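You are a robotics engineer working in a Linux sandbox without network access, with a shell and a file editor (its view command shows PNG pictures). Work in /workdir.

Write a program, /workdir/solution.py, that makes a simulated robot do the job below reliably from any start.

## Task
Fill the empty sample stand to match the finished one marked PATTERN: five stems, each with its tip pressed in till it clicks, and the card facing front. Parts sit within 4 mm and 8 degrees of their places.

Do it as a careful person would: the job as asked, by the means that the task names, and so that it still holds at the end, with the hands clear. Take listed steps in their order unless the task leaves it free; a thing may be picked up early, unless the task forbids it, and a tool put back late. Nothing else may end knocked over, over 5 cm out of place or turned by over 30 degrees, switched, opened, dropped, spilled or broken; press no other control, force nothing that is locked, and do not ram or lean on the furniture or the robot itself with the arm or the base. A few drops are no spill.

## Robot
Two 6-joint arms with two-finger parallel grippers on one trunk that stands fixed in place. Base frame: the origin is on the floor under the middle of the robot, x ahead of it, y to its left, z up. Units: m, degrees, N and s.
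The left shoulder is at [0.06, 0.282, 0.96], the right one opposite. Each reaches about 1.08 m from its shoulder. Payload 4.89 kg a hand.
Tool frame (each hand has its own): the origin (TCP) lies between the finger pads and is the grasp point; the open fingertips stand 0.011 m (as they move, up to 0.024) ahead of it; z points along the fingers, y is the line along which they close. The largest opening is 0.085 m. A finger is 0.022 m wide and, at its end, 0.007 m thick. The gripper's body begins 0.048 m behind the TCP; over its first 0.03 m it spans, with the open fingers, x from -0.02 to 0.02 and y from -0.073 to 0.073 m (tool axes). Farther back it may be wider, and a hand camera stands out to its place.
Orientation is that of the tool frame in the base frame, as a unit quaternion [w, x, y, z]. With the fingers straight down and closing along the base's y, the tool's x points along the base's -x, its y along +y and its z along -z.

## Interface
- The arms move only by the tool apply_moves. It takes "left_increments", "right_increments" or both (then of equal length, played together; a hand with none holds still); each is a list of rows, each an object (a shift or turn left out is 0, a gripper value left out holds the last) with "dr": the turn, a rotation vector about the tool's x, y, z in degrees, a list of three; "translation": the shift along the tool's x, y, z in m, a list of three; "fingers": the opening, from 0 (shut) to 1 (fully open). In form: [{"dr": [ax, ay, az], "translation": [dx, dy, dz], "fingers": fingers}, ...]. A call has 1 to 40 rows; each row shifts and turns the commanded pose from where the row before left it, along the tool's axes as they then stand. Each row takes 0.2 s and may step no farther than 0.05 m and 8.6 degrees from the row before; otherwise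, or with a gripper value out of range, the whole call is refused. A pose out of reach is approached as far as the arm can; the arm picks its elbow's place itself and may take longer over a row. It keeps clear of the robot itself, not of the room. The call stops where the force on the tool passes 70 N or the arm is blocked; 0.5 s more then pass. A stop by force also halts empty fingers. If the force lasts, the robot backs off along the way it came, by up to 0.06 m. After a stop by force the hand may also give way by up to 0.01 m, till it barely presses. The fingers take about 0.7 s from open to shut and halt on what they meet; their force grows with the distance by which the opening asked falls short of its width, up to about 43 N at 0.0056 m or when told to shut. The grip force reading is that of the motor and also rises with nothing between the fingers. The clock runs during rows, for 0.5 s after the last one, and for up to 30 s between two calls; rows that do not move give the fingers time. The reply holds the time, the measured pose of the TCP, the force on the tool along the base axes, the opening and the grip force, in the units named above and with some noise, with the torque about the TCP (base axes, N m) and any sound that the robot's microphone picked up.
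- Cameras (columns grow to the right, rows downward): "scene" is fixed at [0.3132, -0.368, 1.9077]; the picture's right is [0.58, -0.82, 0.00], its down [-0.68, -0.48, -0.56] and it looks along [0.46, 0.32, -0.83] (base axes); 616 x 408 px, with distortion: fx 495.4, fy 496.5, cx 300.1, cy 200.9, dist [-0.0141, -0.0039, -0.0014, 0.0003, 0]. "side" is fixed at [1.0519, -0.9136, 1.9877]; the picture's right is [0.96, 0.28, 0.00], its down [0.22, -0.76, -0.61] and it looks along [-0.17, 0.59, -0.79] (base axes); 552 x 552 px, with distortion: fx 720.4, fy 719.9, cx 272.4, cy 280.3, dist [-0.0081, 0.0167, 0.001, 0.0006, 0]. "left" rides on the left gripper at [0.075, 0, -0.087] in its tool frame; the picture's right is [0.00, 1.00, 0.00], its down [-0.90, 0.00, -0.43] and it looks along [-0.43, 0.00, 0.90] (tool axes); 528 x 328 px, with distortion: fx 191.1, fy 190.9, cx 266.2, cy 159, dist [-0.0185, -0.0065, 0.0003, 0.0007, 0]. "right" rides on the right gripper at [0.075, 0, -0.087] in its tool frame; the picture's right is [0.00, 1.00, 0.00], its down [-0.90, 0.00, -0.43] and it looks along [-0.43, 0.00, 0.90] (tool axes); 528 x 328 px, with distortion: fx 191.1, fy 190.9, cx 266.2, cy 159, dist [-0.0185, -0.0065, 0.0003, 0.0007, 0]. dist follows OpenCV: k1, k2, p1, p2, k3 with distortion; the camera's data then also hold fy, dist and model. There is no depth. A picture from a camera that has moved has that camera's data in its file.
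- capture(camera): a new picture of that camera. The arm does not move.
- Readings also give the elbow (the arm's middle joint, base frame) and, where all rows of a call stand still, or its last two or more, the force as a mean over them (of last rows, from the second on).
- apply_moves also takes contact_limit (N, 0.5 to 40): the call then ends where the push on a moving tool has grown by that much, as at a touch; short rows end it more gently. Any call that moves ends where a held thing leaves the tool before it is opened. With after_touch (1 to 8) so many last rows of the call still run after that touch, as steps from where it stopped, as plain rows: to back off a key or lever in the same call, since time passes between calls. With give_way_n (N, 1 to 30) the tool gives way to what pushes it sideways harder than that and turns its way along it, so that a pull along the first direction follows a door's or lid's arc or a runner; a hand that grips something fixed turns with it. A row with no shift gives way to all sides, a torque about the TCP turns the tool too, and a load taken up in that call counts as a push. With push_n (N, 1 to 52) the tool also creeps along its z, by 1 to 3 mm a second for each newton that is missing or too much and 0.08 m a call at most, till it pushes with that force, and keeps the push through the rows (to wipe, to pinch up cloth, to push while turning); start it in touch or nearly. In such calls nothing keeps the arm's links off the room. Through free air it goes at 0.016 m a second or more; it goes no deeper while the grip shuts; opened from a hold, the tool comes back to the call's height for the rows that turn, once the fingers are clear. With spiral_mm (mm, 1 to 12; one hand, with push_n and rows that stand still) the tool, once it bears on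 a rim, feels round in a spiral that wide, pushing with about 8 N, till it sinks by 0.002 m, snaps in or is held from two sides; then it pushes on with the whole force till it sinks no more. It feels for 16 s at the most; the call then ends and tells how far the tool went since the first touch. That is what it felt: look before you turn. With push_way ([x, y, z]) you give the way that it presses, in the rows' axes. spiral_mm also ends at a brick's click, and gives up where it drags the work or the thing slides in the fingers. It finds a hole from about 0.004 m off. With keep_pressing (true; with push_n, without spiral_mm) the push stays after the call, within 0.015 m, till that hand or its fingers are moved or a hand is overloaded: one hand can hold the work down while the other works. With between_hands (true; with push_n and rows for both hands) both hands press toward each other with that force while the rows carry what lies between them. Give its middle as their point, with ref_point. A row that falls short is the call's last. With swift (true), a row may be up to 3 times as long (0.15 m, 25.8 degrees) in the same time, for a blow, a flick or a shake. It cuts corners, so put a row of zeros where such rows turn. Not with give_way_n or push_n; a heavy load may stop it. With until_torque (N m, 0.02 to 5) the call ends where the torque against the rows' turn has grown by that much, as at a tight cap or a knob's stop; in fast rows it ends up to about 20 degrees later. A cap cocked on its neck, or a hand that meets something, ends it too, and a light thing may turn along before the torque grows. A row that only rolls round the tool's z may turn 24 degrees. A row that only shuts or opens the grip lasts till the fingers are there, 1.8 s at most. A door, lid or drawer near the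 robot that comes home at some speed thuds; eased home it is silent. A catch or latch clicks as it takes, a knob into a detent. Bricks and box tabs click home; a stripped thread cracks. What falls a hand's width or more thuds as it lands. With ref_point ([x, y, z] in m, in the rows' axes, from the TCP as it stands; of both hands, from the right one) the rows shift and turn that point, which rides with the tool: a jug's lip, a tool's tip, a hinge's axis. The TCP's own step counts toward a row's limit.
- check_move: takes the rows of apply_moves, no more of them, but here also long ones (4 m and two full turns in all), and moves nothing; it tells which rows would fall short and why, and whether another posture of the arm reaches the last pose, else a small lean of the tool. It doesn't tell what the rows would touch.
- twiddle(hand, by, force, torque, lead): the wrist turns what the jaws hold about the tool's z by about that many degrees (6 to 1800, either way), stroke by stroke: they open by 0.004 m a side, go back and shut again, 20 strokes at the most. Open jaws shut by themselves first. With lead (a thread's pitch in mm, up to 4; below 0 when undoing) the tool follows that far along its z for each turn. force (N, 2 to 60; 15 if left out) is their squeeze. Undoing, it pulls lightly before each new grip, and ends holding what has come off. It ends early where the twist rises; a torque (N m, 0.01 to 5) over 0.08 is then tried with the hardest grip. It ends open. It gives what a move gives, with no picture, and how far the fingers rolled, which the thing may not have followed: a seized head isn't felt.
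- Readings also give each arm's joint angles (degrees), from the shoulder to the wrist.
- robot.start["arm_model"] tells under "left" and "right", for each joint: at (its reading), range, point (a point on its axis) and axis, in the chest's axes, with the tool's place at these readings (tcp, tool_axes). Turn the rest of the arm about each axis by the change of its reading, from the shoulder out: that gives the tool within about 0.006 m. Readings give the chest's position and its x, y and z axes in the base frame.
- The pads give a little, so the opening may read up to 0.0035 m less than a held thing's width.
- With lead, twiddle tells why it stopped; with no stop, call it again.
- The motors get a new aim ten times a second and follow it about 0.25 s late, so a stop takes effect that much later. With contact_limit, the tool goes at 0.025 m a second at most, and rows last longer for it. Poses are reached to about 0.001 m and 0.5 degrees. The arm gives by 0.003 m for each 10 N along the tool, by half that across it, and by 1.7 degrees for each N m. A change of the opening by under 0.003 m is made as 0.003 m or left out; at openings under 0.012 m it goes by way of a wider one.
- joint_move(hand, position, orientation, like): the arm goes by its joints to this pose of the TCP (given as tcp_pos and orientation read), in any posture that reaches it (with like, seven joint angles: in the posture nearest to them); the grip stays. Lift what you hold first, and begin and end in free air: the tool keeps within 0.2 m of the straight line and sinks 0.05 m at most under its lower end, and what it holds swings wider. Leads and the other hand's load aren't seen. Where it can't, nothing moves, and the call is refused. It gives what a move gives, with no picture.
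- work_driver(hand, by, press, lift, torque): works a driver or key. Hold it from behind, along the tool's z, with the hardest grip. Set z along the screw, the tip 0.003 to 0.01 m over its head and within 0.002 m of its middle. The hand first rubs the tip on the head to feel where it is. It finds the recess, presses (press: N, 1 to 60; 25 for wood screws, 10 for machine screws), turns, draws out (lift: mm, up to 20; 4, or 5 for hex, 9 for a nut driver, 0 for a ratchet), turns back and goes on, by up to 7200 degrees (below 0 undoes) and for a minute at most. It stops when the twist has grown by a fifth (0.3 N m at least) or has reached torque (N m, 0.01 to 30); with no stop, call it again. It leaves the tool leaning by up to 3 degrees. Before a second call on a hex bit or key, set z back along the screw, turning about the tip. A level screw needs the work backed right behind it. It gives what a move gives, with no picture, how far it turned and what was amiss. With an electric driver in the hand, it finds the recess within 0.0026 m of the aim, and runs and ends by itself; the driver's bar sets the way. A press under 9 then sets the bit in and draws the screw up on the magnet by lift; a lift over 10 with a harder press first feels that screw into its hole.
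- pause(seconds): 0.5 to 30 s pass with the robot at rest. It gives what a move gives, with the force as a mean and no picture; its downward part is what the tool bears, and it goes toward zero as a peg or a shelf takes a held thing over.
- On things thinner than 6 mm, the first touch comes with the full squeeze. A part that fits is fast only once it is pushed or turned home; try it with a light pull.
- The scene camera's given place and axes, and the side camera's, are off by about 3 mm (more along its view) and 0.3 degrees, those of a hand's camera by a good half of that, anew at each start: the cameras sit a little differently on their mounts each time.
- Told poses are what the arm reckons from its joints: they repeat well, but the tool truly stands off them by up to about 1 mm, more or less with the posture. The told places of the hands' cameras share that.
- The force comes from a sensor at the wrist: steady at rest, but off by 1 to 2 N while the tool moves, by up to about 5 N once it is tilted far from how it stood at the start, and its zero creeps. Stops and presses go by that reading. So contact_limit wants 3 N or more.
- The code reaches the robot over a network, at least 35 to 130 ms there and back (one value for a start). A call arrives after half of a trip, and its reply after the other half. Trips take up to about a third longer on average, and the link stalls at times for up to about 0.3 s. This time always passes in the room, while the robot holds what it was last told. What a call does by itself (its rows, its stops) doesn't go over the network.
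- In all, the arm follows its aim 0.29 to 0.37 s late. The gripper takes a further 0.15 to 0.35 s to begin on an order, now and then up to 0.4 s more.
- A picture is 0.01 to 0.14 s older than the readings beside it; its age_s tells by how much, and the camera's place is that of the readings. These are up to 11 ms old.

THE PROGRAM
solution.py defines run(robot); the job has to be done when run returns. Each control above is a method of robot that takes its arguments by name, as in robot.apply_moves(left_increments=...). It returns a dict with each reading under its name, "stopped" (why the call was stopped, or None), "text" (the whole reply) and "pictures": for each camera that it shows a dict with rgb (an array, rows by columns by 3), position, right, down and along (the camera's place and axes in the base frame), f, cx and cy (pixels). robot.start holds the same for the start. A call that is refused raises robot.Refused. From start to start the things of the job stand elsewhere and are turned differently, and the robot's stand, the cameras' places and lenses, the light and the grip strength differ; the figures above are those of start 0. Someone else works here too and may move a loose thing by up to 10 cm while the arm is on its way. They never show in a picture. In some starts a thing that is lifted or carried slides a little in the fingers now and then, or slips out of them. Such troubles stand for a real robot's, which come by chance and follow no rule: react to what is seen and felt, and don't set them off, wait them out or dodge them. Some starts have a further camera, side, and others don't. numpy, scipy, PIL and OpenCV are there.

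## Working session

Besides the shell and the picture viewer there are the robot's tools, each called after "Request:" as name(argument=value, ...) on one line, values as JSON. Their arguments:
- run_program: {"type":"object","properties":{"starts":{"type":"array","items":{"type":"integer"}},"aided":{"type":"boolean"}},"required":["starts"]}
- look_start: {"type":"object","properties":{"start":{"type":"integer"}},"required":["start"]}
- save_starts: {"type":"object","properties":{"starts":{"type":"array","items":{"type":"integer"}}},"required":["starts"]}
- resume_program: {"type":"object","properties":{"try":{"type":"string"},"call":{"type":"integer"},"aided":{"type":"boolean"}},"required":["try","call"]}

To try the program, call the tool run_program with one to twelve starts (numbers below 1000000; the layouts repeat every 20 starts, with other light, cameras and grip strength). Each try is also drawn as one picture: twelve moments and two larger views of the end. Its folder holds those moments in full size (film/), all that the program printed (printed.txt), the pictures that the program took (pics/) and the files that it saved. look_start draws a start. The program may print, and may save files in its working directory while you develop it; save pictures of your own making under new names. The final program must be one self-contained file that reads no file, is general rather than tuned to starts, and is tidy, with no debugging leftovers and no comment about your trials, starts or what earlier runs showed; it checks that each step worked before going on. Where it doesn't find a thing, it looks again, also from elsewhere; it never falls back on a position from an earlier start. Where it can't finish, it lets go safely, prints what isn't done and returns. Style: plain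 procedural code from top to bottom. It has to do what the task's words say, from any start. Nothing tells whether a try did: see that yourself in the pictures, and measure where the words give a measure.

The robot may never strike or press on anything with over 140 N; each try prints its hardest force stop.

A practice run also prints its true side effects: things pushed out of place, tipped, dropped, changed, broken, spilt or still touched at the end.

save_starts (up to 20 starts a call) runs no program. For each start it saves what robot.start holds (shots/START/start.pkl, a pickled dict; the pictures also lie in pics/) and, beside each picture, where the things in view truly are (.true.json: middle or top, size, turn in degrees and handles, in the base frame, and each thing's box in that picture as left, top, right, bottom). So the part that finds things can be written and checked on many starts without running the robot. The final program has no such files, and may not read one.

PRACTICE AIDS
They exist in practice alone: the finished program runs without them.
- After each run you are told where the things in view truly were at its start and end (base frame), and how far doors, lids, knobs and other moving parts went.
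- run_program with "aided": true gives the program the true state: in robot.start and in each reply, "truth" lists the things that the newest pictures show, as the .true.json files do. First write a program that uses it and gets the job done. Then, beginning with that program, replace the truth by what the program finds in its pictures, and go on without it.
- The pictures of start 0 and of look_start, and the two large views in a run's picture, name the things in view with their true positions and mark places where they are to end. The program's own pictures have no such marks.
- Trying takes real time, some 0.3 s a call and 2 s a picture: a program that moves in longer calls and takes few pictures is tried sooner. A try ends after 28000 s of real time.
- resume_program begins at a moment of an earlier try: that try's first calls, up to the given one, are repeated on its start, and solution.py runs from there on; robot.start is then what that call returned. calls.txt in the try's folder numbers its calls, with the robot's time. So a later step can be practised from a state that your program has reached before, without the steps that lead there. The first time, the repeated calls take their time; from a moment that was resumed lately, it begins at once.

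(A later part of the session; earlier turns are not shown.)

```bash
cd /workdir; sed -n 271,530p src/p3.py
```

```text
    part, total, weights = RODS[name], 0.0, 0.0
    rings = np.linspace(1, len(part.heights) - 2, 9).round().astype(int)
    colours, which = np.unique(part.colours[rings], axis=0, return_inverse=True)
    heights = np.float32(np.r_[part.heights[rings], 0, part.length, part.grip, 0.0035])
    radii, end_radii = np.float32(part.radii[rings]), np.float32([-part.radii[0], part.radii[-1]])
    for view in views:
        foot, axis = np.float32([feet - view.eye, np.broadcast_to(axes, feet.shape)] @ view.axes.T)
        x, y, depth = (foot[:, k, None] + heights * axis[:, k, None] for k in range(3))
        scale = view.raw["f"] / depth
        centres = (x + 1j * y) * scale + (99.5 + 99.5j)
        way = centres[:, 8:9] - centres[:, :1] + 1e-6
        way /= abs(way)
        (left, seen_left), (right, seen_right) = (
            edge_across(view, centres[:, :9] + side * way * radii * scale[:, :9], 1j * way) for side in (1j, -1j))
        ends = np.prod(edge_across(view, centres[:, 9:11] + way * abs(axis[:, 2:]) * scale[:, 9:11] * end_radii, way), 0)
        alike = np.float32(np.dstack([likeness(view.image, 1.2 * colour, 0.45, 0.08) for colour in colours]))
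        colour = probe(alike, centres[:, :9]).reshape(len(feet), 9, -1)[:, np.arange(9), which.ravel()]
        seen, sides = seen_left * seen_right, (left + right + 2 * np.minimum(left, right)) / 4
        score = (seen * (sides + 0.3) * colour).mean(1) + 0.15 * ends.sum(1) * colour.mean(1)
        if name == "steel ball tip":
            score += 0.9 * probe(view.glints, centres[:, 11]) * seen[:, 6]
        if name == "mascara brush":
            score += 0.6 * probe(view.dots, centres[:, 12]) * colour.mean(1)
        total, weights = total + score, weights + seen.mean(1)
    return total / np.maximum(weights, 0.7 * len(views))


def best_few(views, name, feet, axes, count, careful=False):
    scores = glance(views, name, feet, axes) + (match(views, name, feet, axes) if careful else 0)
    order = np.argsort(-scores)[:count]
    return feet[order], np.broadcast_to(axes, feet.shape)[order]


def both_ways(views, name, feet, axes):
    """The best of these places, and the best of those that point the other way."""
    feet, axes = best_few(views, name, *best_few(views, name, feet, axes, 300), 300, True)
    ahead = axes @ axes[0] > 0
    back = (feet + RODS[name].length * axes, -axes) if ahead.all() else (feet[~ahead], axes[~ahead])
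    return [(some[:20], ways[:20]) for some, ways in ((feet[ahead], axes[ahead]), back)]


def lying_places(cell, views, name, point):
    """Many likely places for a part that lies flat near a point, the best in the first view first."""
    steps, headings = span(0.012 + 0.4 * RODS[name].length, 0.002), np.arange(0, 360, 6)
    points = ground_grid(cell, point[0] + steps, point[1] + steps)
    feet, axes = lying(name, np.repeat(points, len(headings), 0), np.tile(headings, len(points)))
    return best_few(views[:1], name, feet, axes, 3000)


def leaning_places(views, name, feet, axes):
    """Two places for a leaning part that looks in the first view as it would in the given places.

    A sweep along the line of sight is followed by a random search that closes in."""
    half, random, places = RODS[name].length / 2, np.random.default_rng(0), []
    nearer, leans = grid(np.arange(-0.012, 0.03, 0.003), span(55, 11) + 90).T
    middles = (feet + half * axes)[:, None] + nearer[:, None] * unit(views[0].eye - feet[0])
    axes = direction(bearing(axes.T)[:, None], leans)
    for feet, axes in both_ways(views, name, (middles - half * axes).reshape(-1, 3), axes.reshape(-1, 3)):
        for spread in (1, 0.7, 0.5, 0.35):
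            parents = np.arange(400) % len(feet)
            noise = spread * random.normal(size=(2, 400, 3)) * (np.arange(400) >= len(feet))[:, None]
            middles, axes = (feet + half * axes)[parents] + 0.002 * noise[0], axes[parents] + 0.12 * noise[1]
            axes /= np.linalg.norm(axes, axis=1, keepdims=True)
            feet, axes = best_few(views, name, middles - half * axes, axes, 20)
        places.append(place(feet[0], axes[0]))
    return places


def hunt(cell, views, name, point):
    """Rough places for a part near a point: those where it is at rest on the ground, and those where it leans."""
    feet, axes = lying_places(cell, views, name, point)
    resting = [place(some[0], ways[0]) for some, ways in both_ways(views, name, feet, axes)]
    steps = span(0.025, 0.001)
    resting.append(place(best_few(views, name, ground_grid(cell, point[0] + steps, point[1] + steps), UP, 1)[0][0]))
    resting += [place(foot) for foot in nests(cell, name) if np.hypot(*(foot - point)[:2]) < 0.02]
    return resting, leaning_places(views, name, feet[:300:2], axes[:300:2])


def settle(views, name, found, free=False):
    """Fit a part closely to the edges of the close-ups; unless it is free, its height and lean are kept."""
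    def placed(numbers):
        axis = direction(*numbers[3:])
        return numbers[:3] - axis * RODS[name].length / 2, axis

    middle, facing = middle_of(name, found), bearing(found.axis)
    along, across, turns = (0.007, 0.001, span(4, 4)) if len(views) > 1 else (0.009, 0.006, span(12, 4))
    if lean_of(found) == 0:
        along, across, turns = 0.003, 0.003, [0]
    shifts = grid(span(along, 0.001), span(across, 0.001), [0])
    shifts = shifts @ [found.axis if free else heading(facing), heading(facing + 90), UP]
    trials = [np.r_[middle, facing + angle, lean_of(found)] for angle in turns]
    scores = [agreement(views, rod_bodies(name, foot, axis), shifts) + match(views, name, foot + shifts, axis) / 2
              for foot, axis in map(placed, trials)]
    i, j = np.unravel_index(np.argmax(scores), np.shape(scores))
    numbers, _ = fit(views, lambda n, _: rod_bodies(name, *placed(n)), trials[i] + np.r_[shifts[j], 0, 0],
                     (0.001, 0.001, 0.002 if free else 1e-6, 3, 5 if free else 0.01), (2, 1.5, 1.5), 0.05)
    foot, axis = placed(numbers)
    looks = glance(views, name, foot[None], axis) + match(views, name, foot[None], axis)
    return place(foot, axis, (agreement(views, rod_bodies(name, foot, axis), np.zeros((1, 3))) + looks / 2)[0])


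def at_rest(cell, name, found):
    """The place, set exactly upright, into a hole or flat on the ground if it is nearly so."""
    middle = middle_of(name, found)
    if lean_of(found) < 8:
        foot = middle - UP * RODS[name].length / 2
        gaps = np.linalg.norm((nests(cell, name) - foot) * [1, 1, 0.4], axis=1)
        if gaps.min() < 0.006:
            return place(nests(cell, name)[gaps.argmin()], UP, found.score, gaps.argmin())
        return place(foot, UP, found.score)
    flat = place(*lying(name, np.r_[middle[:2], level_under(cell, middle)], bearing(found.axis)), found.score)
    nearly = abs(lean_of(found) - RODS[name].lie) < 12 and abs(middle_of(name, flat) - middle)[2] < 0.003
    return flat if nearly else found


def novelty(pic, record):
    """A picture of how far each pixel lies outside the colours that an earlier one has round it."""
    then, near = record.image * gain_between(pic, record), np.ones((3, 3))
    excess = pic.image - np.clip(pic.image, cv2.erode(then, near), cv2.dilate(then, near))
    return altered(pic, image=np.float32(np.linalg.norm(excess, axis=-1) * pic.mask * record.mask))


def newness(cell, name, found):
    """How clearly the last survey showed something at this place that is not in the records (0 to 1)."""
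    spine = found.foot + np.outer(RODS[name].heights, found.axis)
    shown = [np.tanh((sample(view.image, project(view, spine)) / 0.2) ** 2).mean() for view in cell.news]
    return min(2 * max(shown, default=0), 1)


def identify(cell, views, name, point):
    """The best fit of a part near a point.

    It counts against a fit if it leans on nothing, runs on like an edge, or is one of the fixtures."""
    resting, leaning = hunt(cell, views, name, point)
    fits = [settle(views, name, found) for found in resting]
    for found in (settle(views, name, found, True) for found in leaning):
        spine = np.linspace(found.foot, found.foot + RODS[name].length * found.axis, 8)
        found.score -= 0.12 if distance(spine, standing_things(cell)).min() < 0.012 else 0.35
        fits.append(found)
    for found in fits:
        slid = found.foot + np.outer((-0.8, 0.8), RODS[name].length * found.axis)
        found.score -= max(glance(views, name, slid, found.axis).max() - 0.18, 0)
        beyond = middle_of(name, found)[0] - cell.area[1] + 0.005
        found.score -= np.clip(30 * beyond, 0, 1) * (1 - newness(cell, name, found))
    return at_rest(cell, name, max(fits, key=lambda found: found.score))


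def screened(pics, bodies, margin=2):
    """The pictures with whatever these bodies cover left out."""
    return [altered(pic, mask=pic.mask * open_view(pic, bodies, margin)) for pic in pics]


def known_parts(cell):
    """Bodies that cover the parts already found, those of the pattern, and the cards."""
    feet = holes(cell, "pattern", SOCKETS)
    shown = [(name, feet[index] + TIP_SEAT * (name in TIPS), UP) for name, index in cell.sockets.items()]
    shown += [(name, found.foot, found.axis) for name, found in cell.parts.items()]
    cards = [carry(card_pose(name, cell.spots[name]), LEANING_CARD) for name in ("pattern", cell.card_in) if name]
    return [body for part in shown for body in rod_bodies(*part)] + cards


def bare_bench(cell, pic, area):
    """Mask of the pixels that show an area of the bench itself."""
    covers = [body for name, spot in cell.spots.items() for body in bodies_of(cell, name, spot)]
    covers += known_parts(cell) + [holes(cell, "pattern", LABEL)]
    tiles = [grid(area[:2], (y, y + 0.051), [BENCH]) for y in np.arange(*area[2:], 0.05)]
    return pic.mask * open_view(pic, covers) * cv2.erode(1 - open_view(pic, tiles, 0), np.ones((3, 3)))


def measure_area(cell, pics):
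    """Find the strip of bare bench between the front edge and the fixtures at the back."""
    front, back, right, left = cell.area
    wider = front - 0.06, back + 0.06, right, left
    xs, ys = np.arange(*wider[:2], 0.002), np.arange(right + 0.15, left - 0.1, 0.004)
    cells = grid(xs, ys, [BENCH]).reshape(len(xs), len(ys), 3)
    total, weights = 0.0, 1e-3
    for pic in pics:
        pixels = project(pic, cells)
        weight = (sample(bare_bench(cell, pic, wider), pixels) > 0.99) * nearness(pic, cells)
        total = total + weight * likeness(sample(pic.image, pixels), MAT, 0.2, 0.05)
        weights = weights + weight
    bare = xs[total.sum(1) / weights.sum(1) > 0.65]
    cell.area = (bare[0] - 0.035, bare[-1], right, left) if len(bare) > 100 else (front - 0.035, back, right, left)


def scenery(cell, pic):
    """The picture as a record of what belongs to the room: all but the bare bench of the work area."""
    return altered(pic, mask=1 - bare_bench(cell, pic, cell.area))


def specks(cell, pics, records, count):
    """The points of the ground where something small stands out most that is not in the records.

    Each record is an earlier picture from the place of the one that it goes with."""
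    front, back, right, left = cell.area
    xs, ys = np.arange(front, back + 0.09, 0.0015), np.arange(right - 0.08, left + 0.08, 0.0015)
    points = ground_grid(cell, xs, ys).reshape(len(xs), len(ys), 3)
    cells, near, total, weights = points + 0.005 * UP, np.ones((3, 3)), 0.0, 0.3
    for pic, record in zip(pics, records):
        pixels, old_pixels = project(pic, cells), project(record, cells)
        plain = cv2.medianBlur(np.uint8(np.clip(pic.image * 160, 0, 255)), 21) / np.float32(160)
        now, then = sample(blur(pic.image, 0.8), pixels), sample(blur(record.image, 0.8), old_pixels)
        then *= gain_between(pic, record)
        change = np.linalg.norm(now - np.clip(now, cv2.erode(then, near), cv2.dilate(then, near)), axis=-1)
        odd = np.minimum(np.linalg.norm(now - sample(plain, pixels), axis=-1),
                         change + (sample(record.mask, old_pixels) < 0.5) * (xs < back + 0.005)[:, None])
        weight = (sample(pic.mask, pixels) > 0.99) * nearness(pic, cells)
        total, weights = total + weight * np.sqrt(odd), weights + weight
    strength = blur(np.float32(total / weights), 2.5)
    peaks = np.flatnonzero(strength == cv2.dilate(strength, np.ones((17, 17))))
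    peaks = peaks[np.argsort(-strength.ravel()[peaks])[:count]]
    return list(zip(strength.ravel()[peaks], points.reshape(-1, 3)[peaks]))


def suspects(cell, pics, records, names):
    """Points where these parts may be, each with a score, the likeliest first."""
    pics, scored = screened(pics, known_parts(cell)), []
    for strength, point in specks(cell, pics, records, 14):
        near = sorted(pics, key=lambda pic: -nearness(pic, point) * sample(pic.mask, project(pic, point)))
        views = [close_up(pic, point) for pic in near[:3]]
        places = {name: best_few(views, name, *lying_places(cell, views, name, point), 100) for name in names}
        looks = max((glance(views, name, *places[name]) + match(views, name, *places[name])).max() for name in names)
        scored.append((strength + looks / 2, point))
    for name, nest in itertools.product(names, range(10)):
        found = in_nest(cell, pics, name, nest)
        scored.append((2 * found.score, found.foot + 0.011 * UP))
    return sorted(scored, key=lambda entry: -entry[0])


def card_shows(pics, pose):
    """How well the dark band along the top of the card's front shows at this pose."""
    points = carry(pose, block([-1], span(88, 8), (71, 75, 79, 83, 86)))
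    total, weights = 0.0, 1e-3
    for pic in pics:
        pixels, square = project(pic, points), (points - pic.eye) @ pose[1][:, 0]
        weight = (sample(pic.mask, pixels) > 0.99) * nearness(pic, points) * np.maximum(square, 0) ** 2
        total, weights = total + weight * likeness(sample(pic.image, pixels), MAROON, tint=0.03), weights + weight
    return (total / weights).mean()


def card_borders(view, pose, shifts):
    """For each shift of the card, how much redder its ends and its band are than what lies just beyond them."""
    image, total = blur(view.image, 0.6), 0.0
    red = (image[..., 0] - image[..., 1]) / (image.mean(-1) + 0.15)
    for side, band_edge in ((1, 88), (-1, 65)):
        for points, outward in ((block([-1], [side * 95], span(40, 4) + 46), block([0], [side * 1.5], [0])),
                                (block([-1], span(90, 9), [band_edge]), block([0], [0], [side * 1.5]))):
            inner, outer = (project(view, carry(pose, points + way * outward) + shifts[:, None]) for way in (-1, 1))
            step = np.tanh((sample(red, inner) - sample(red, outer)) / 0.15)
            total += (sample(view.mask, inner) * sample(view.mask, outer) * step).mean(1) / 4
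    return total
```

```bash
cd /workdir; cat src/p4.py
```

```text
# ---------------------------------------------------------------- planning

HOVER_OPENING = 0.05
WATCH_OPENING = 0.02
RAISED = 0.045


def bounding(spot, body):
    """The prism round a body, square to a spot."""
    points = local(on_bench(spot), body) * 1000
    low, high = points.min(0), points.max(0)
    return prism(spot, (low[0], high[0]), (low[1], high[1]), high[2])


def standing_things(cell, skip=()):
    """Prisms round the stands, the boards, the cards and the parts."""
    prisms = [prism(cell.spots["pattern"], (-23, -5), (-93, 93), 98)]
    for name, spot in cell.spots.items():
        count = 3 if name == "pattern" or "card" not in skip else 2
        prisms += [bounding(spot, body) for body in bodies_of(cell, name, spot)[:count]]
    for name, found in cell.parts.items():
        if name not in skip:
            prisms += [bounding((*found.foot[:2], bearing(found.axis)), body)
                       for body in rod_bodies(name, found.foot, found.axis)]
    return prisms


def obstacles(cell, skip=(), level=BENCH):
    """Whatever stands higher than a level, with fences for the fixtures round the work area.

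    The rear fence makes room for a skipped part that lies beyond it."""
    front, back, right, left = cell.area
    back = max([back] + [middle_of(name, cell.parts[name])[0] + 0.025 for name in skip if name in cell.parts])
    fences = [prism((back, 0, 0), (start, 500), (-900, 900), top) for start, top in ((0, 34), (12, 64), (33, 110))]
    fences += [prism((front, left, 0), (0, 500), (60, 500), 50), prism((front, right, 0), (0, 500), (-500, -60), 50)]
    return [box for box in fences + standing_things(cell, skip) if box[-1] > level + 0.002]


def hands_for(point):
    return sorted(SIDE, key=lambda hand: -SIDE[hand] * (point[1] - 0.03))


def arm_points(hand, pose, width):
    """Points on the gripper and round the wrist."""
    ball = 0.06 * grid(*[(-1, 0, 1)] * 3) / np.sqrt(2)
    return np.vstack([carry(pose, hand_points(width)), *(centre + ball for centre in posture(hand, pose)[1])])


def viewpoint(cell, hand, target, options, skip=(), other_arm=None):
    """The hand's pose for the first of the options that gives a free view of a target.

    An option is the line of sight and the way of the fingers, each (azimuth, tilt), and the distance.
    While parts are lost, the hand keeps above anything that they may be."""
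    prisms, screens = obstacles(cell, skip), standing_things(cell, skip)
    prisms.append(prism((0, 0, 0), (0, 2000), (-2000, 2000), 0 if other_arm else 62))
    if not other_arm:
        prisms.append(prism(cell.spots["stand"], (-23, -5), (-93, 93), 92))
    for line, fingers, reach in options:
        sight, axes, away = tool(*line)[:, 2], tool(*fingers), np.arange(0.008, reach, 0.004)
        pose = target - reach * sight - axes @ cell.mounts[hand][0], axes
        if not posture(hand, pose):
            continue
        if (distance(target - np.outer(away, sight), screens) < np.minimum(away / 5, 0.006)).any():
            continue
        if clearance(hand, pose, hand_points(WATCH_OPENING), prisms) < 0.015:
            continue
        if other_arm and other_arm.query(arm_points(hand, pose, WATCH_OPENING), 1, 0, 2, 0.03)[0].min() < 0.02:
            continue
        return pose
    return None


def close_views(lines, reaches=(0.17, 0.2, 0.24)):
    """Options for viewpoint along these lines of sight, such that the fingers don't hide the target."""
    ways = [(azimuth, tilt) for azimuth in (0, 45, -45, 90, -90) for tilt in (0, 20, -20, 35, -35, 50)]
    for reach, line, fingers in itertools.product(reaches, lines, ways):
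        x, y, z = tool(*line)[:, 2] @ tool(*fingers)
        if -0.45 * z < x < 0.1 * z and abs(y) < 0.7 * z:
            yield line, fingers, reach


def lies(found):
    return found.axis[2] < 0.8


def floor_for(cell, name, height):
    """How far down the fingers may go at a height along a part: to the ground, or a little under one that leans."""
    found = cell.parts[name]
    centre = found.foot + height * found.axis
    return max(level_under(cell, centre), centre[2] - 0.009 if lies(found) else BENCH)


def gripping(pose, grip, width, endwise=False):
    """A way to take a thing: the hand's pose, the thing's pose in the shut hand, and the opening before."""
    return SimpleNamespace(pose=pose, grip=grip, width=width, endwise=endwise, hand=None, handy=True)


def standing_grips(cell, name, hand):
    """Slanting grips, as deep as the room over the ground allows."""
    found, part = cell.parts[name], RODS[name]
    centre, lean = found.foot + part.grip * found.axis, turn(swing(UP, found.axis))
    room = centre[2] - floor_for(cell, name, part.grip) - 0.0015
    for tilt in (40, 45, 34, 50, 25) if name in TIPS else (38, 45, 30, 52, 20, 10):
        sin, cos = np.sin(np.radians(tilt)), np.cos(np.radians(tilt))
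        deep = np.clip((room - 0.011 * sin) / cos, 0.004, 0.007)
        between_pads = [max(0.011 - (room - deep * cos) / sin, -0.002), 0, 0.024 - deep]
        for azimuth in -SIDE[hand] * np.array([0, 15, -15, 30, -30, 45, -45, 60, -60, 80, -80]):
            axes = lean @ tool(azimuth, tilt)
            pose = centre - axes @ between_pads, axes
            yield gripping(pose, compose(inverse(pose), (found.foot, lean @ turn(UP, azimuth))), 0.024)


def lying_grip(cell, name, height, tilt, skew, flip=1, slide=0.0, least=0.0):
    """A grip at a height along a part, with the corners of the pads right under it.

    A part that is taken a little askew turns square as the fingers shut; one taken by its ends does not."""
    found, part = cell.parts[name], RODS[name]
    azimuth, endwise = bearing(found.axis) + 90 - 90 * flip, abs(skew) > 50
    axes = tool(azimuth + skew, flip * tilt)
    x, y, _ = (np.outer(part.heights - height, found.axis * [1, 1, 0]) @ tool(azimuth + skew, 0)).T
    thick = 2 * (abs(y) + part.radii * abs(np.cos(np.radians(skew))))[abs(x) < 0.016].max()
    corner = [np.sign(flip * tilt) * (0.011 - slide) if tilt else slide, 0, finger_end(thick if endwise else 0)]
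    floor = np.r_[(found.foot + height * found.axis)[:2], floor_for(cell, name, height) + 0.001]
    shut = axes if endwise else tool(azimuth, flip * tilt)
    attitude = turn(UP, azimuth) @ turn([0, 1, 0], flip * lean_of(found))
    grip = compose(inverse((floor - shut @ corner, shut)), (found.foot, attitude))
    return gripping((floor - axes @ corner, axes), grip, round(max(thick + 0.008, least), 3), endwise)


def card_grips(cell, hand):
    card = card_pose(cell.card_in, cell.spots[cell.card_in])
    for tilt, along in ((0, 0), (15, 0), (25, 0.02), (35, 0.02), (35, 0.05), (45, 0.05), (50, 0.075), (60, 0.08)):
        for flip in (1, -1):
            axes = tool(cell.spots[cell.card_in][2] - flip * SIDE[hand] * 90, flip * tilt)
            pose = carry(card, [0, SIDE[hand] * along, 0.078]) - axes @ [0, 0, 0.012], axes
            yield gripping(pose, compose(inverse(pose), card), 0.02)


def goal_of(cell, name, turned=0):
    """The pose in which a thing is to end; stems and tips may be turned about their axes."""
    if name == "card":
        return card_pose(cell.card_to, cell.spots[cell.card_to])
    socket = holes(cell, "stand", SOCKETS[cell.sockets[name]])
    return socket + TIP_SEAT * (name in TIPS), turn(UP, cell.spots["stand"][2] + turned)


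def at_goal(cell, name):
    return name in cell.parts and cell.parts[name].nest == 5 + cell.sockets[name]


def stem_for(cell, tip):
    return next(name for name in STEMS if cell.sockets[name] == cell.sockets[tip])


def riders(cell, name):
    """The tip that is pressed into this stem, if there is one."""
    return [tip for tip in cell.pressed if stem_for(cell, tip) == name]


def partners(cell, name):
    return [name, stem_for(cell, name)] if name in TIPS else [name, *riders(cell, name)]


def imagined(cell, gone=(), **parts):
    """The cell as it would be with some parts gone and others in new places."""
    kept = {name: found for name, found in cell.parts.items() if name not in gone}
    return altered(cell, parts={**kept, **parts})


def depth_of(name):
    """How far a thing goes in."""
    return 0.006 if name in TIPS else 0.012


def plan_put(cell, name, hand, grip):
    """How the thing is turned to suit the hand, and the pose from which the other hand watches."""
    yaw, side = cell.spots["stand"][2], SIDE[hand]
    skip = partners(cell, name)
    prisms = obstacles(cell, skip)
    for turned in (0,) if name == "card" else (45, 35, 55, 25, 15, 0, -15):
        goal = goal_of(cell, name, -side * turned)
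        pose = compose(goal, inverse(grip))
        column = [shifted(pose, rise * UP) for rise in np.linspace(0, depth_of(name) + RAISED, 3)]
        if not all(posture(hand, stage) for stage in column):
            continue
        if clearance(hand, pose, hand_points(0.022), prisms) < (0.002 if name == "card" else 0.004):
            continue
        thing = carry(grip, np.vstack(SHAPES[name]))
        other_arm = cKDTree(np.vstack([np.r_[arm_points(hand, stage, 0.022), carry(stage, thing)] for stage in column]))
        if name == "card":
            options = [((yaw + side * off, 50), (yaw + side * (off - 20), 45), reach)
                       for reach in (0.2, 0.23, 0.26, 0.3) for off in (10, 25, 40)]
        else:
            slopes = (70, 62) if name in TIPS else (55, 62)
            options = [((yaw + side * (apart - turned), slope), (yaw + side * (apart - turned - aside), slope - slant), reach)
                       for reach in (0.13, 0.15, 0.18, 0.22) for slope in slopes for apart in (100, 85, 70)
                       for aside, slant in ((25, 5), (38, 5), (30, 15)) if apart - turned <= 70]
        target = goal[0] + (0.04 if name == "card" else depth_of(name)) * UP
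        view = viewpoint(cell, OTHER[hand], target, options, skip, other_arm)
        if view:
            return -side * turned, view
    return None


def plan_pick(cell, name):
    """A hand and a grip with which the thing can go straight to its place."""
    found = cell.parts.get(name)
    if found and middle_of(name, found)[0] > cell.area[1]:
        return None
    prisms = obstacles(cell, [name, *riders(cell, name)], floor_for(cell, name, RODS[name].grip) if found else BENCH)
    for hand in hands_for(found.foot if found else cell.spots[cell.card_in]):
        if name == "card":
            grips = card_grips(cell, hand)
        elif lies(found):
            grips = (lying_grip(cell, name, RODS[name].grip, angle - lean_of(found), skew, least=0.022)
                     for skew in (0, 6, -6, 12, -12) for angle in (44, 40, 48, 36, 52))
        else:
            grips = standing_grips(cell, name, hand)
        hopeless = []
        for plan in grips:
            if any(np.allclose(plan.grip[1], axes) for axes in hopeless):
                continue
            if clearance(hand, plan.pose, hand_points(plan.width), prisms) < 0.004:
                continue
            if plan_put(cell, name, hand, plan.grip):
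                plan.hand = hand
                return plan
            hopeless.append(plan.grip[1])
    return None


def plan_rescue(cell, name):
    """The handiest grip with which an awkwardly placed part can be moved elsewhere.

    Tight grips are not risked near the card while it waits in its board; after each miss the choice varies."""
    part = RODS[name]
    near_card = np.hypot(*(cell.parts[name].foot - holes(cell, "tip board", BOARD_SLOT))[:2]) < 0.15
    least = 0.002 if near_card and cell.card_in == "tip board" else -0.002
    around = functools.cache(lambda height: obstacles(cell, [name, *riders(cell, name)], floor_for(cell, name, height)))
    heights = [(part.grip, 0), (part.grip - 0.007, 0.3), (part.grip + 0.006, 0.4)] + [(0.01, 0.2)] * (name in STEMS)
    options = [(cost + abs(tilt) / 50 + abs(skew) / 40, height, tilt, skew, 0) for height, cost in heights
               for tilt in span(45, 15) for skew in span(45, 15)]
    options += [(cost + 0.5 + abs(skew) / 40, height, 0, skew, slide) for height, cost in heights
                for skew in span(15, 15) for slide in (-0.008, 0.008)]
    options += [(1.5 + abs(skew) / 100 + 40 * abs(slide), part.length / 2, 0, 90 + skew, slide)
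                for skew in span(30, 10) for slide in span(0.0075, 0.0025)]
    options += [(2 + abs(tilt) / 60 + abs(skew) / 100, part.length / 2, tilt, 90 + skew, 0.003)
                for skew in span(15, 15) for tilt in (-30, -15, 15, 30)]
    best, merit, random = None, -np.inf, np.random.default_rng(len(cell.misses))
    for hand, flip, (cost, height, tilt, skew, slide) in itertools.product(SIDE, (1, -1), options):
        cost += 0.2 * hands_for(cell.parts[name].foot).index(hand) + random.uniform(0, 0.2 * len(cell.misses))
        if 2 - cost > merit:
            plan = lying_grip(cell, name, height, tilt, skew, flip, slide)
            room = clearance(hand, plan.pose, hand_points(plan.width), around(height))
            if room > least and 400 * min(room, 0.005) - cost > merit:
                best, merit = plan, 400 * min(room, 0.005) - cost
                best.hand, best.handy = hand, room > 0.002 and not plan.endwise
    return best


def in_the_way(cell, name):
    """The fewest stems that have to leave the stand before a part among them can be taken."""
    middle = middle_of(name, cell.parts[name])
    near = sorted((stem for stem in STEMS if at_goal(cell, stem)),
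                  key=lambda stem: np.linalg.norm(cell.parts[stem].foot - middle))
    plans = [plan_rescue(imagined(cell, [part for stem in near[:count] for part in partners(cell, stem)]), name)
             for count in range(4)]
    costs = [count + 2.5 * (not plan.handy) if plan else np.inf for count, plan in enumerate(plans)]
    return near[:np.argmin(costs)]


def plan_lay(cell, upright):
    """The hand's pose that puts the held part on a free patch of the bench, and that patch.

    Unless it is to stand upright it is laid as flat as may be, and if possible so that it can go
    straight to its place from there."""
    name, hand, grip = cell.held.name, cell.held.hand, cell.held.grip
    prisms, (front, back, right, left), stand = obstacles(cell), cell.area, cell.spots["stand"]
    prisms += [prism(patch * [1, 1, 0], (-10, 10), (-10, 10), 90) for patch in cell.patches[-3:]]
    points = grid(np.arange(front + 0.09, back - 0.08, 0.02), np.arange(right + 0.1, left - 0.1, 0.02), [BENCH])
    room = np.minimum(distance(points, prisms), 0.06) - 0.03 * abs(points[:, 1] - stand[1] + 0.12)
    room -= upright * 0.3 * np.maximum(0.2 - abs(points[:, 1] - stand[1]), 0)
    thing = carry(grip, np.vstack(SHAPES[name]))
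    shape = np.vstack([hand_points(0.012), thing])
    choice = None
    for share in (1, 0.7, 0.4, 0)[:1 if upright else 4]:
        for point, azimuth in itertools.product(points[np.argsort(-room)[:24]], (45, -45, 80, -80, 135, -135, 0)):
            axis = tool(azimuth, 0) @ grip[1][:, 2]
            wanted = UP if upright else direction(bearing(axis), RODS[name].lie)
            axes = turn(swing(axis, wanted), share) @ tool(azimuth, 0)
            middle = axes @ (thing.min(0) + thing.max(0)) / 2
            pose = point - np.r_[middle[:2], (shape @ axes[2]).min()], axes
            if min(clearance(hand, pose, hand_points(0.05), prisms), distance(carry(pose, thing), prisms).min()) > 0.008:
                laid = place(point) if upright else place(*lying(name, point, bearing(axis)))
                if share < 1 or name == "card" or plan_pick(imagined(cell, **{name: laid}), name):
                    return pose, point
                choice = choice or (pose, point)
        if choice:
            return choice
    raise Setback(f"there is no room to put the {name} down")
```

```bash
cd /workdir; sed -n 1,360p src/p5.py
```

```text
# ---------------------------------------------------------------- looking round

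SEEN = 0.24
SURE, FAIR = 1.05, 0.75


def holds(cell, hand):
    return cell.held is not None and cell.held.hand == hand


def look_from(cell, hand, pose, fingers=FULL_OPENING):
    park(cell, OTHER[hand])
    if holds(cell, hand):
        pose, fingers = shifted(pose, 0.07 * UP), None
    travel(cell, hand, within_reach(hand, pose), fingers)
    return take(cell, hand)


def overview(cell, x):
    """Pictures of the whole bench from high up; they serve to calibrate the hands' cameras, too."""
    pics = []
    for hand, ys in (("left", (0.08, 0.3)), ("right", (-0.16, -0.4))):
        pics += [look_from(cell, hand, (np.array([x, y, 0.98]), tool(0, 15))) for y in ys]
        calibrate(cell, hand, pics[-2:])
    return pics


def find_spot(cell, pics, name, spots, near=(0.74, 0), reach=0.55):
    """Find a stand or board by its colours, off the other spots.  If it doesn't show, look again from elsewhere."""
    others = {key: spot for key, spot in spots.items() if key != name}
    cards = [bodies_of(cell, "pattern", others["pattern"])[-1]] if "pattern" in others else []
    spot, score = best_spot(screened(pics, cards), LOOKS[name], others.values(), near, reach)
    if score < 0.15:
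        pics = pics + overview(cell, 0.68)
        spot, score = best_spot(screened(pics, cards), LOOKS[name], others.values(), (0.74, 0), 0.55)
    note("first" if reach > 0.2 else "found", name, spot, score)
    if score < 0.15:
        raise Setback(f"the {name} is nowhere to be seen")
    return spot


def first_look(cell):
    """Find the stands and boards roughly, and choose where to survey them from."""
    cell.spots, cell.stations = {}, []
    pics, spots = overview(cell, (0.58, 0.5, 0.66)[cell.setbacks % 3]), {}
    for name in LOOKS:
        spots[name] = find_spot(cell, pics, name, spots)
    back = max(spots["tip board"][0] + 0.04, spots["pattern"][0] + 0.005) + 0.07
    cell.spots, cell.area = spots, (back - 0.28, back, spots["tip board"][1] - 0.25, spots["pattern"][1] + 0.2)
    for hand, ys in (("left", (spots["pattern"][1] + 0.02, spots["stand"][1] + 0.06)),
                     ("right", spots["tip board"][1] + np.array([0.09, -0.11]))):
        rows = [(back - 0.22, 0.91, 25), (back - 0.1, 0.92, 10 if back > 0.9 else 0)]
        for y, way in zip(ys, (1, -1)):
            cell.stations += [(hand, (np.array([x, y, z]), tool(0, tilt))) for x, z, tilt in rows[::way]]


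def update_spots(cell, pics):
    """Measure the stands and boards.  A board is looked for afresh only while it bears what marks it out."""
    stocked = not cell.sockets or any(name in STEMS and found.nest in range(5) for name, found in cell.parts.items())
    for name, spot in list(cell.spots.items()):
        if {"tip board": cell.card_in == name, "stem board": stocked}.get(name, True):
            spot = find_spot(cell, pics, name, cell.spots, spot, 0.13)
        nearest = sorted(pics, key=lambda pic: np.linalg.norm(pic.eye[:2] - spot[:2] + [0.08, 0]))[:3]
        cell.spots[name], support = fit_spot(cell, nearest, name, spot)
        note("spot", name, cell.spots[name], 0, support)
        if support < 0.3 and not cell.sockets:
            raise Setback(f"the {name} is not where it seemed to be")


def read_pattern(cell, pics):
    """Note which stem and tip stand in which socket; of each kind, four must show clearly."""
    sockets = holes(cell, "pattern", SOCKETS)
    for again in (False, True):
        pics = pics + (look_round(cell, sockets[2] + TIP_SEAT) if again else [])
        kinds = assign(pics, STEMS, sockets), assign(pics, TIPS, sockets + TIP_SEAT)
        note("pattern", [(name[:3], *found) for kind in kinds for name, found in kind.items()])
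        if all(sum(score > SEEN for _, score in kind.values()) >= 4 for kind in kinds):
            cell.sockets = {name: index for kind in kinds for name, (index, _) in kind.items()}
            return
    raise Setback("the pattern can't be made out")


def look_at(cell, target, options, hands=None):
    """A picture of a point from close by, or None if no free hand can get a view of it."""
    options = list(options)
    for hand in hands or hands_for(target):
        pose = None if holds(cell, hand) else viewpoint(cell, hand, target, options)
        if pose:
            return look_from(cell, hand, pose, WATCH_OPENING)
    return None


def look_round(cell, point):
    """Pictures of a point from above and from both sides."""
    above = [(0, 10), (0, -12), (90, 15), (-90, 15), (0, 0), (0, 30), (45, 30), (-45, 30)]
    aside = [[(side * azimuth, slope) for slope in (38, 28) for azimuth in (60, 90, 30, 120, 150, 0)] for side in (1, -1)]
    pics = []
    for lines in (above, *aside):
        lines = [line for line in lines if all(tool(*line)[:, 2] @ unit(point - pic.eye) < 0.92 for pic in pics)]
        pic = look_at(cell, point, close_views(lines), [pics[0].hand, OTHER[pics[0].hand]] if pics else None)
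        pics += [pic] if pic else []
    return pics


def done(cell, name):
    if name == "card":
        return cell.card_in == "stand"
    return at_goal(cell, name) and (name in STEMS or name in cell.pressed)


def lost(cell):
    """The parts whose places are not known.  A tip that is pressed in goes with its stem."""
    return [name for name in RODS if name not in cell.parts and not (cell.held and cell.held.name == name)
            and not (name in cell.pressed and not done(cell, stem_for(cell, name)))]


def remember(cell, name, found):
    cell.parts[name] = found
    for tip in riders(cell, name):
        nest = found.nest if at_goal(cell, name) else None
        cell.parts[tip] = place(found.foot + TIP_SEAT[2] * found.axis, found.axis, nest=nest)


def forget(cell, name):
    for tip in riders(cell, name):
        cell.parts.pop(tip, None)
    return cell.parts.pop(name, None)


def doubt(cell, point):
    """How much it counts against a point that the fingers have shut on nothing there."""
    return 0.2 * sum(np.linalg.norm(point - miss) < 0.015 for miss in cell.misses)


def inspect(cell, point):
    """Look closely at a point and note the lost parts that are surely there.  Returns the doubtful fits."""
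    pics, fits = look_round(cell, point + 0.008 * UP), []
    while pics and lost(cell):
        views = [close_up(pic, point + 0.01 * UP) for pic in screened(pics, known_parts(cell))]
        fits = [(name, identify(cell, views, name, point)) for name in lost(cell)]
        for name, found in fits:
            found.score -= doubt(cell, middle_of(name, found)) + 0.2 * (len(pics) == 1)
        name, found = max(fits, key=lambda entry: entry[1].score)
        note("fits", len(pics), [(key[:3], fitted.score) for key, fitted in fits], name, middle_of(name, found), found.axis, found.nest)
        if found.score < SURE:
            return fits
        remember(cell, name, found)
    return []


def search(cell, pics, records):
    """Look closely at the likeliest places for the lost parts, then at the rear and the front of the bench."""
    front, back, right, left = cell.area
    checked, doubtful = [], []
    for rows in ((), (back - 0.025, front + 0.07)):
        if rows and lost(cell):
            points = grid(rows, np.arange(right + 0.08, left - 0.1, 0.16), [BENCH + 0.02])
            pics = [look_at(cell, point, close_views([(0, 5), (0, -10), (0, 20)], [0.2]))
                    for point in points[np.argsort(points[:, 1])]]
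            pics = [pic for pic in pics if pic]
            records = [scenery(cell, pic) for pic in pics]
        if not (pics and lost(cell)):
            break
        chances = len(lost(cell)) + 3
        ranked = [(score - doubt(cell, point), point) for score, point in suspects(cell, pics, records, lost(cell))]
        note("suspects", [np.r_[score, point[:2]] for score, point in ranked[:6]])
        for score, point in sorted(ranked, key=lambda entry: -entry[0]):
            if chances and lost(cell) and score > 0.3 and all(np.hypot(*(point - other)[:2]) > 0.02 for other in checked):
                chances -= 1
                checked.append(point)
                doubtful += inspect(cell, point)
    for name, found in sorted(doubtful, key=lambda entry: -entry[1].score):
        if name in lost(cell) and found.score > FAIR:
            remember(cell, name, found)


def survey(cell):
    """Look over the bench: where the stands, boards and parts are, and what is in place."""
    if not cell.sockets:
        first_look(cell)
    pics = [look_from(cell, *station) for station in cell.stations]
    update_spots(cell, pics)
    if not cell.sockets:
        measure_area(cell, pics)
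        read_pattern(cell, pics)
        for names in (STEMS, TIPS):
            feet = nests(cell, next(iter(names)))[:5]
            cell.parts.update({name: place(feet[nest], nest=nest) for name, (nest, _) in assign(pics, names, feet).items()})
    shows = {name: card_shows(pics, card_pose(name, cell.spots[name])) for name in ("tip board", "stand")}
    note("card", list(shows.values()))
    cell.card_in = max(shows, key=shows.get) if max(shows.values()) > 0.05 and not cell.held else None
    standing = {name: in_nest(cell, pics, name, found.nest) for name, found in cell.parts.items() if found.nest is not None}
    note("standing", [(name[:3], found.score) for name, found in standing.items()])
    cell.parts = {name: found for name, found in {**cell.parts, **standing}.items() if found.score > SEEN}
    if not cell.held:
        cell.records = cell.records or screened([scenery(cell, pic) for pic in pics], known_parts(cell), 4)
        cell.news = list(map(novelty, screened(pics, known_parts(cell)), cell.records))
        search(cell, pics, cell.records)
        if not lost(cell):
            cell.records = screened(pics, known_parts(cell), 4)


# ---------------------------------------------------------------- picking up

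def sight_part(cell, pic, name):
    """Measure a part's place in a picture taken from close over it.  Returns how far it was off."""
    old, middle = cell.parts[name], middle_of(name, cell.parts[name])
    line = middle + np.outer(np.arange(0.012, 0.12, 0.002), unit(pic.eye - middle))
    if old.nest is None and distance(line, standing_things(cell, [name, *riders(cell, name)])).min() < 0.002:
        return 0.0
    forget(cell, name)
    view = close_up(pic, middle)
    if old.nest is None:
        found = settle([view], name, old)
        seen = found.score > FAIR - 0.1
    else:
        steps = grid(span(0.004, 0.001), span(0.006, 0.00025), [0])
        shifts = steps @ turn(UP, bearing(old.foot - pic.eye)).T
        scores = match([pic], name, old.foot + shifts, UP)
        edges = agreement([view], rod_bodies(name, old.foot, UP), shifts)
        best = np.argmax(scores / 3 + edges - abs(steps) @ [80, 10, 0])
        found = place(old.foot + shifts[best], UP, scores[best] + edges[best], old.nest)
        seen = found.score > 0.42
    note("sight", name, found.score, (found.foot - old.foot) * 1000)
    draw("sight", [pic], lambda pic: rod_bodies(name, found.foot, found.axis), found.foot)
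    if not seen:
        cell.misses.append(middle_of(name, old))
        raise Setback(f"the {name} is no longer where it was")
    remember(cell, name, found)
    return np.linalg.norm(found.foot - old.foot) + 0.02 * np.linalg.norm(found.axis - old.axis)


def sight_card(cell, pic):
    old = cell.spots[cell.card_in]
    spot, support = fit_spot(cell, [pic], cell.card_in, old, 0.005)
    note("sight card", support, spot - old)
    if support < 0.35:
        raise Setback("the card is no longer where it was")
    cell.spots[cell.card_in] = spot
    return np.linalg.norm(spot[:2] - old[:2])


def hover(cell, plan):
    """Bring the open hand over the place where it is to grip."""
    prisms, shape = obstacles(cell), hand_points(HOVER_OPENING)
    poses = [within_reach(plan.hand, shifted(plan.pose, high * UP)) for high in (0.04, 0.06, 0.08, 0.1, 0.12)]
    park(cell, OTHER[plan.hand])
    pose = next((pose for pose in poses if clearance(plan.hand, pose, shape, prisms) > 0.008), poses[-1])
    if not travel(cell, plan.hand, pose, max(HOVER_OPENING, plan.width)):
        raise Setback(f"the {plan.hand} hand fell short of its goal")


def approach(cell, name, planner):
    """Hover over a thing and look at it till its place is certain.  Returns the plan for gripping it."""
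    plan, certain = planner(cell, name), False
    cell.tries[name] += plan is not None
    for _ in range(4):
        if plan is None:
            return None
        hover(cell, plan)
        if certain:
            return plan
        pic = take(cell, plan.hand)
        certain = (sight_card(cell, pic) if name == "card" else sight_part(cell, pic, name)) < 0.004
        old, plan = plan, planner(cell, name)
        if (plan and plan.hand == old.hand and np.linalg.norm(plan.pose[0] - old.pose[0]) < 0.012
                and np.trace(plan.pose[1].T @ old.pose[1]) > 2.93):
            return plan
    raise Setback(f"the {name} could not be made out clearly")


def feel_down(cell, hand, drop):
    """Lower the hand gently.  Returns True if it touched something on the way."""
    return move(cell, hand, shifted(cell.aim[hand], -drop * UP), step=0.002, touch=3.5)


def rise(cell, hand, by):
    move(cell, hand, shifted(cell.aim[hand], by * UP), step=0.005, rest=3)


def grasp(cell, name, plan):
    """Go down round a thing and shut the fingers.  Returns the force reading of the free hand."""
    hand = plan.hand
    high = shifted(plan.pose, (cell.aim[hand][0][2] - plan.pose[0][2]) * UP)
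    move(cell, hand, within_reach(hand, high), fingers=plan.width, rest=3)
    free = load(cell, hand)
    down = [within_reach(hand, pose) for pose in poses_between(hand, high, shifted(plan.pose, 0.008 * UP), 0.01)]
    touched = move(cell, hand, *down, step=0.005, touch=6) or feel_down(cell, hand, 0.008 + 0.004 * plan.endwise)
    short = measured(cell, hand)[0][2] - plan.pose[0][2]
    note("pick", name, hand, touched, short * 1000)
    found = forget(cell, name)
    cell.pressed.discard(name)
    if touched or plan.endwise:
        rise(cell, hand, 0.0012 if touched else 0.0035)
    width = set_fingers(cell, hand, 0) if short < 0.003 else 0
    note("width", width * 1000)
    if not EMPTY < width < plan.width - 0.005:
        cell.misses += [middle_of(name, found)] if found else []
        set_fingers(cell, hand, plan.width)
        raise Setback(f"the fingers did not get hold of the {name}")
    cell.held = SimpleNamespace(name=name, hand=hand, grip=plan.grip, planned=plan.grip)
    return free


def pick(cell, name, plan):
    free = grasp(cell, name, plan)
    if name == "card":
        cell.card_in = None
    for step, risen in ((0.009, 0.009), (0.007, 0.016), (0.009, 0.025)):
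        rise(cell, plan.hand, step)
        note("lift", load(cell, plan.hand) - free, opening(cell, plan.hand) * 1000)
        if name in TIPS and load(cell, plan.hand) < free - 2.1:
            rise(cell, plan.hand, 0.0005 - risen)
            release(cell)
            raise Setback(f"the {name} sticks in its board")


# ---------------------------------------------------------------- putting down

OFFSETS = grid(span(0.0072, 0.0004), span(0.0048, 0.0004), [0])


def release(cell):
    hand, cell.held = cell.held.hand, None
    set_fingers(cell, hand, max(opening(cell, hand) + 0.012, 0.022))


def set_down(cell, upright=False):
    """Put the held thing on the bench, and see how it comes to rest."""
    name, hand, (pose, point) = cell.held.name, cell.held.hand, plan_lay(cell, upright)
    park(cell, OTHER[hand])
    travel(cell, hand, shifted(pose, 0.05 * UP), prisms=obstacles(cell))
    feel_down(cell, hand, 0.058)
    rise(cell, hand, 0.0007 if upright else 0.001)
    release(cell)
    rise(cell, hand, 0.02)
    cell.patches.append(point)
    found = dict(inspect(cell, point)).get(name)
    if found and found.score > FAIR:
        remember(cell, name, found)


def nudged(pose, numbers):
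    return pose[0] + numbers[:3], turn(numbers[3:6]) @ pose[1]


def sight_goal(cell, pics, turned):
    """Measure the held thing's goal in the two hands' pictures.

    Returns it, and the shift that brings the watching camera into register with the holder's."""
    name = cell.held.name
    if name in TIPS:
        stem, steps = stem_for(cell, name), span(0.005, 0.001)
        seat, axes = goal_of(cell, name, turned)
        shifts = grid(steps, steps, [0])
        colours = np.mean([match([pic], stem, seat - TIP_SEAT + shifts, UP) for pic in pics], 0)
        best = np.argmax(colours + edge_scores(pics, rod_bodies(stem, seat - TIP_SEAT, UP), shifts))
        goal, score, spread = (seat + shifts[best], axes), colours[best], (0.5, 0.5, 0.01)
```

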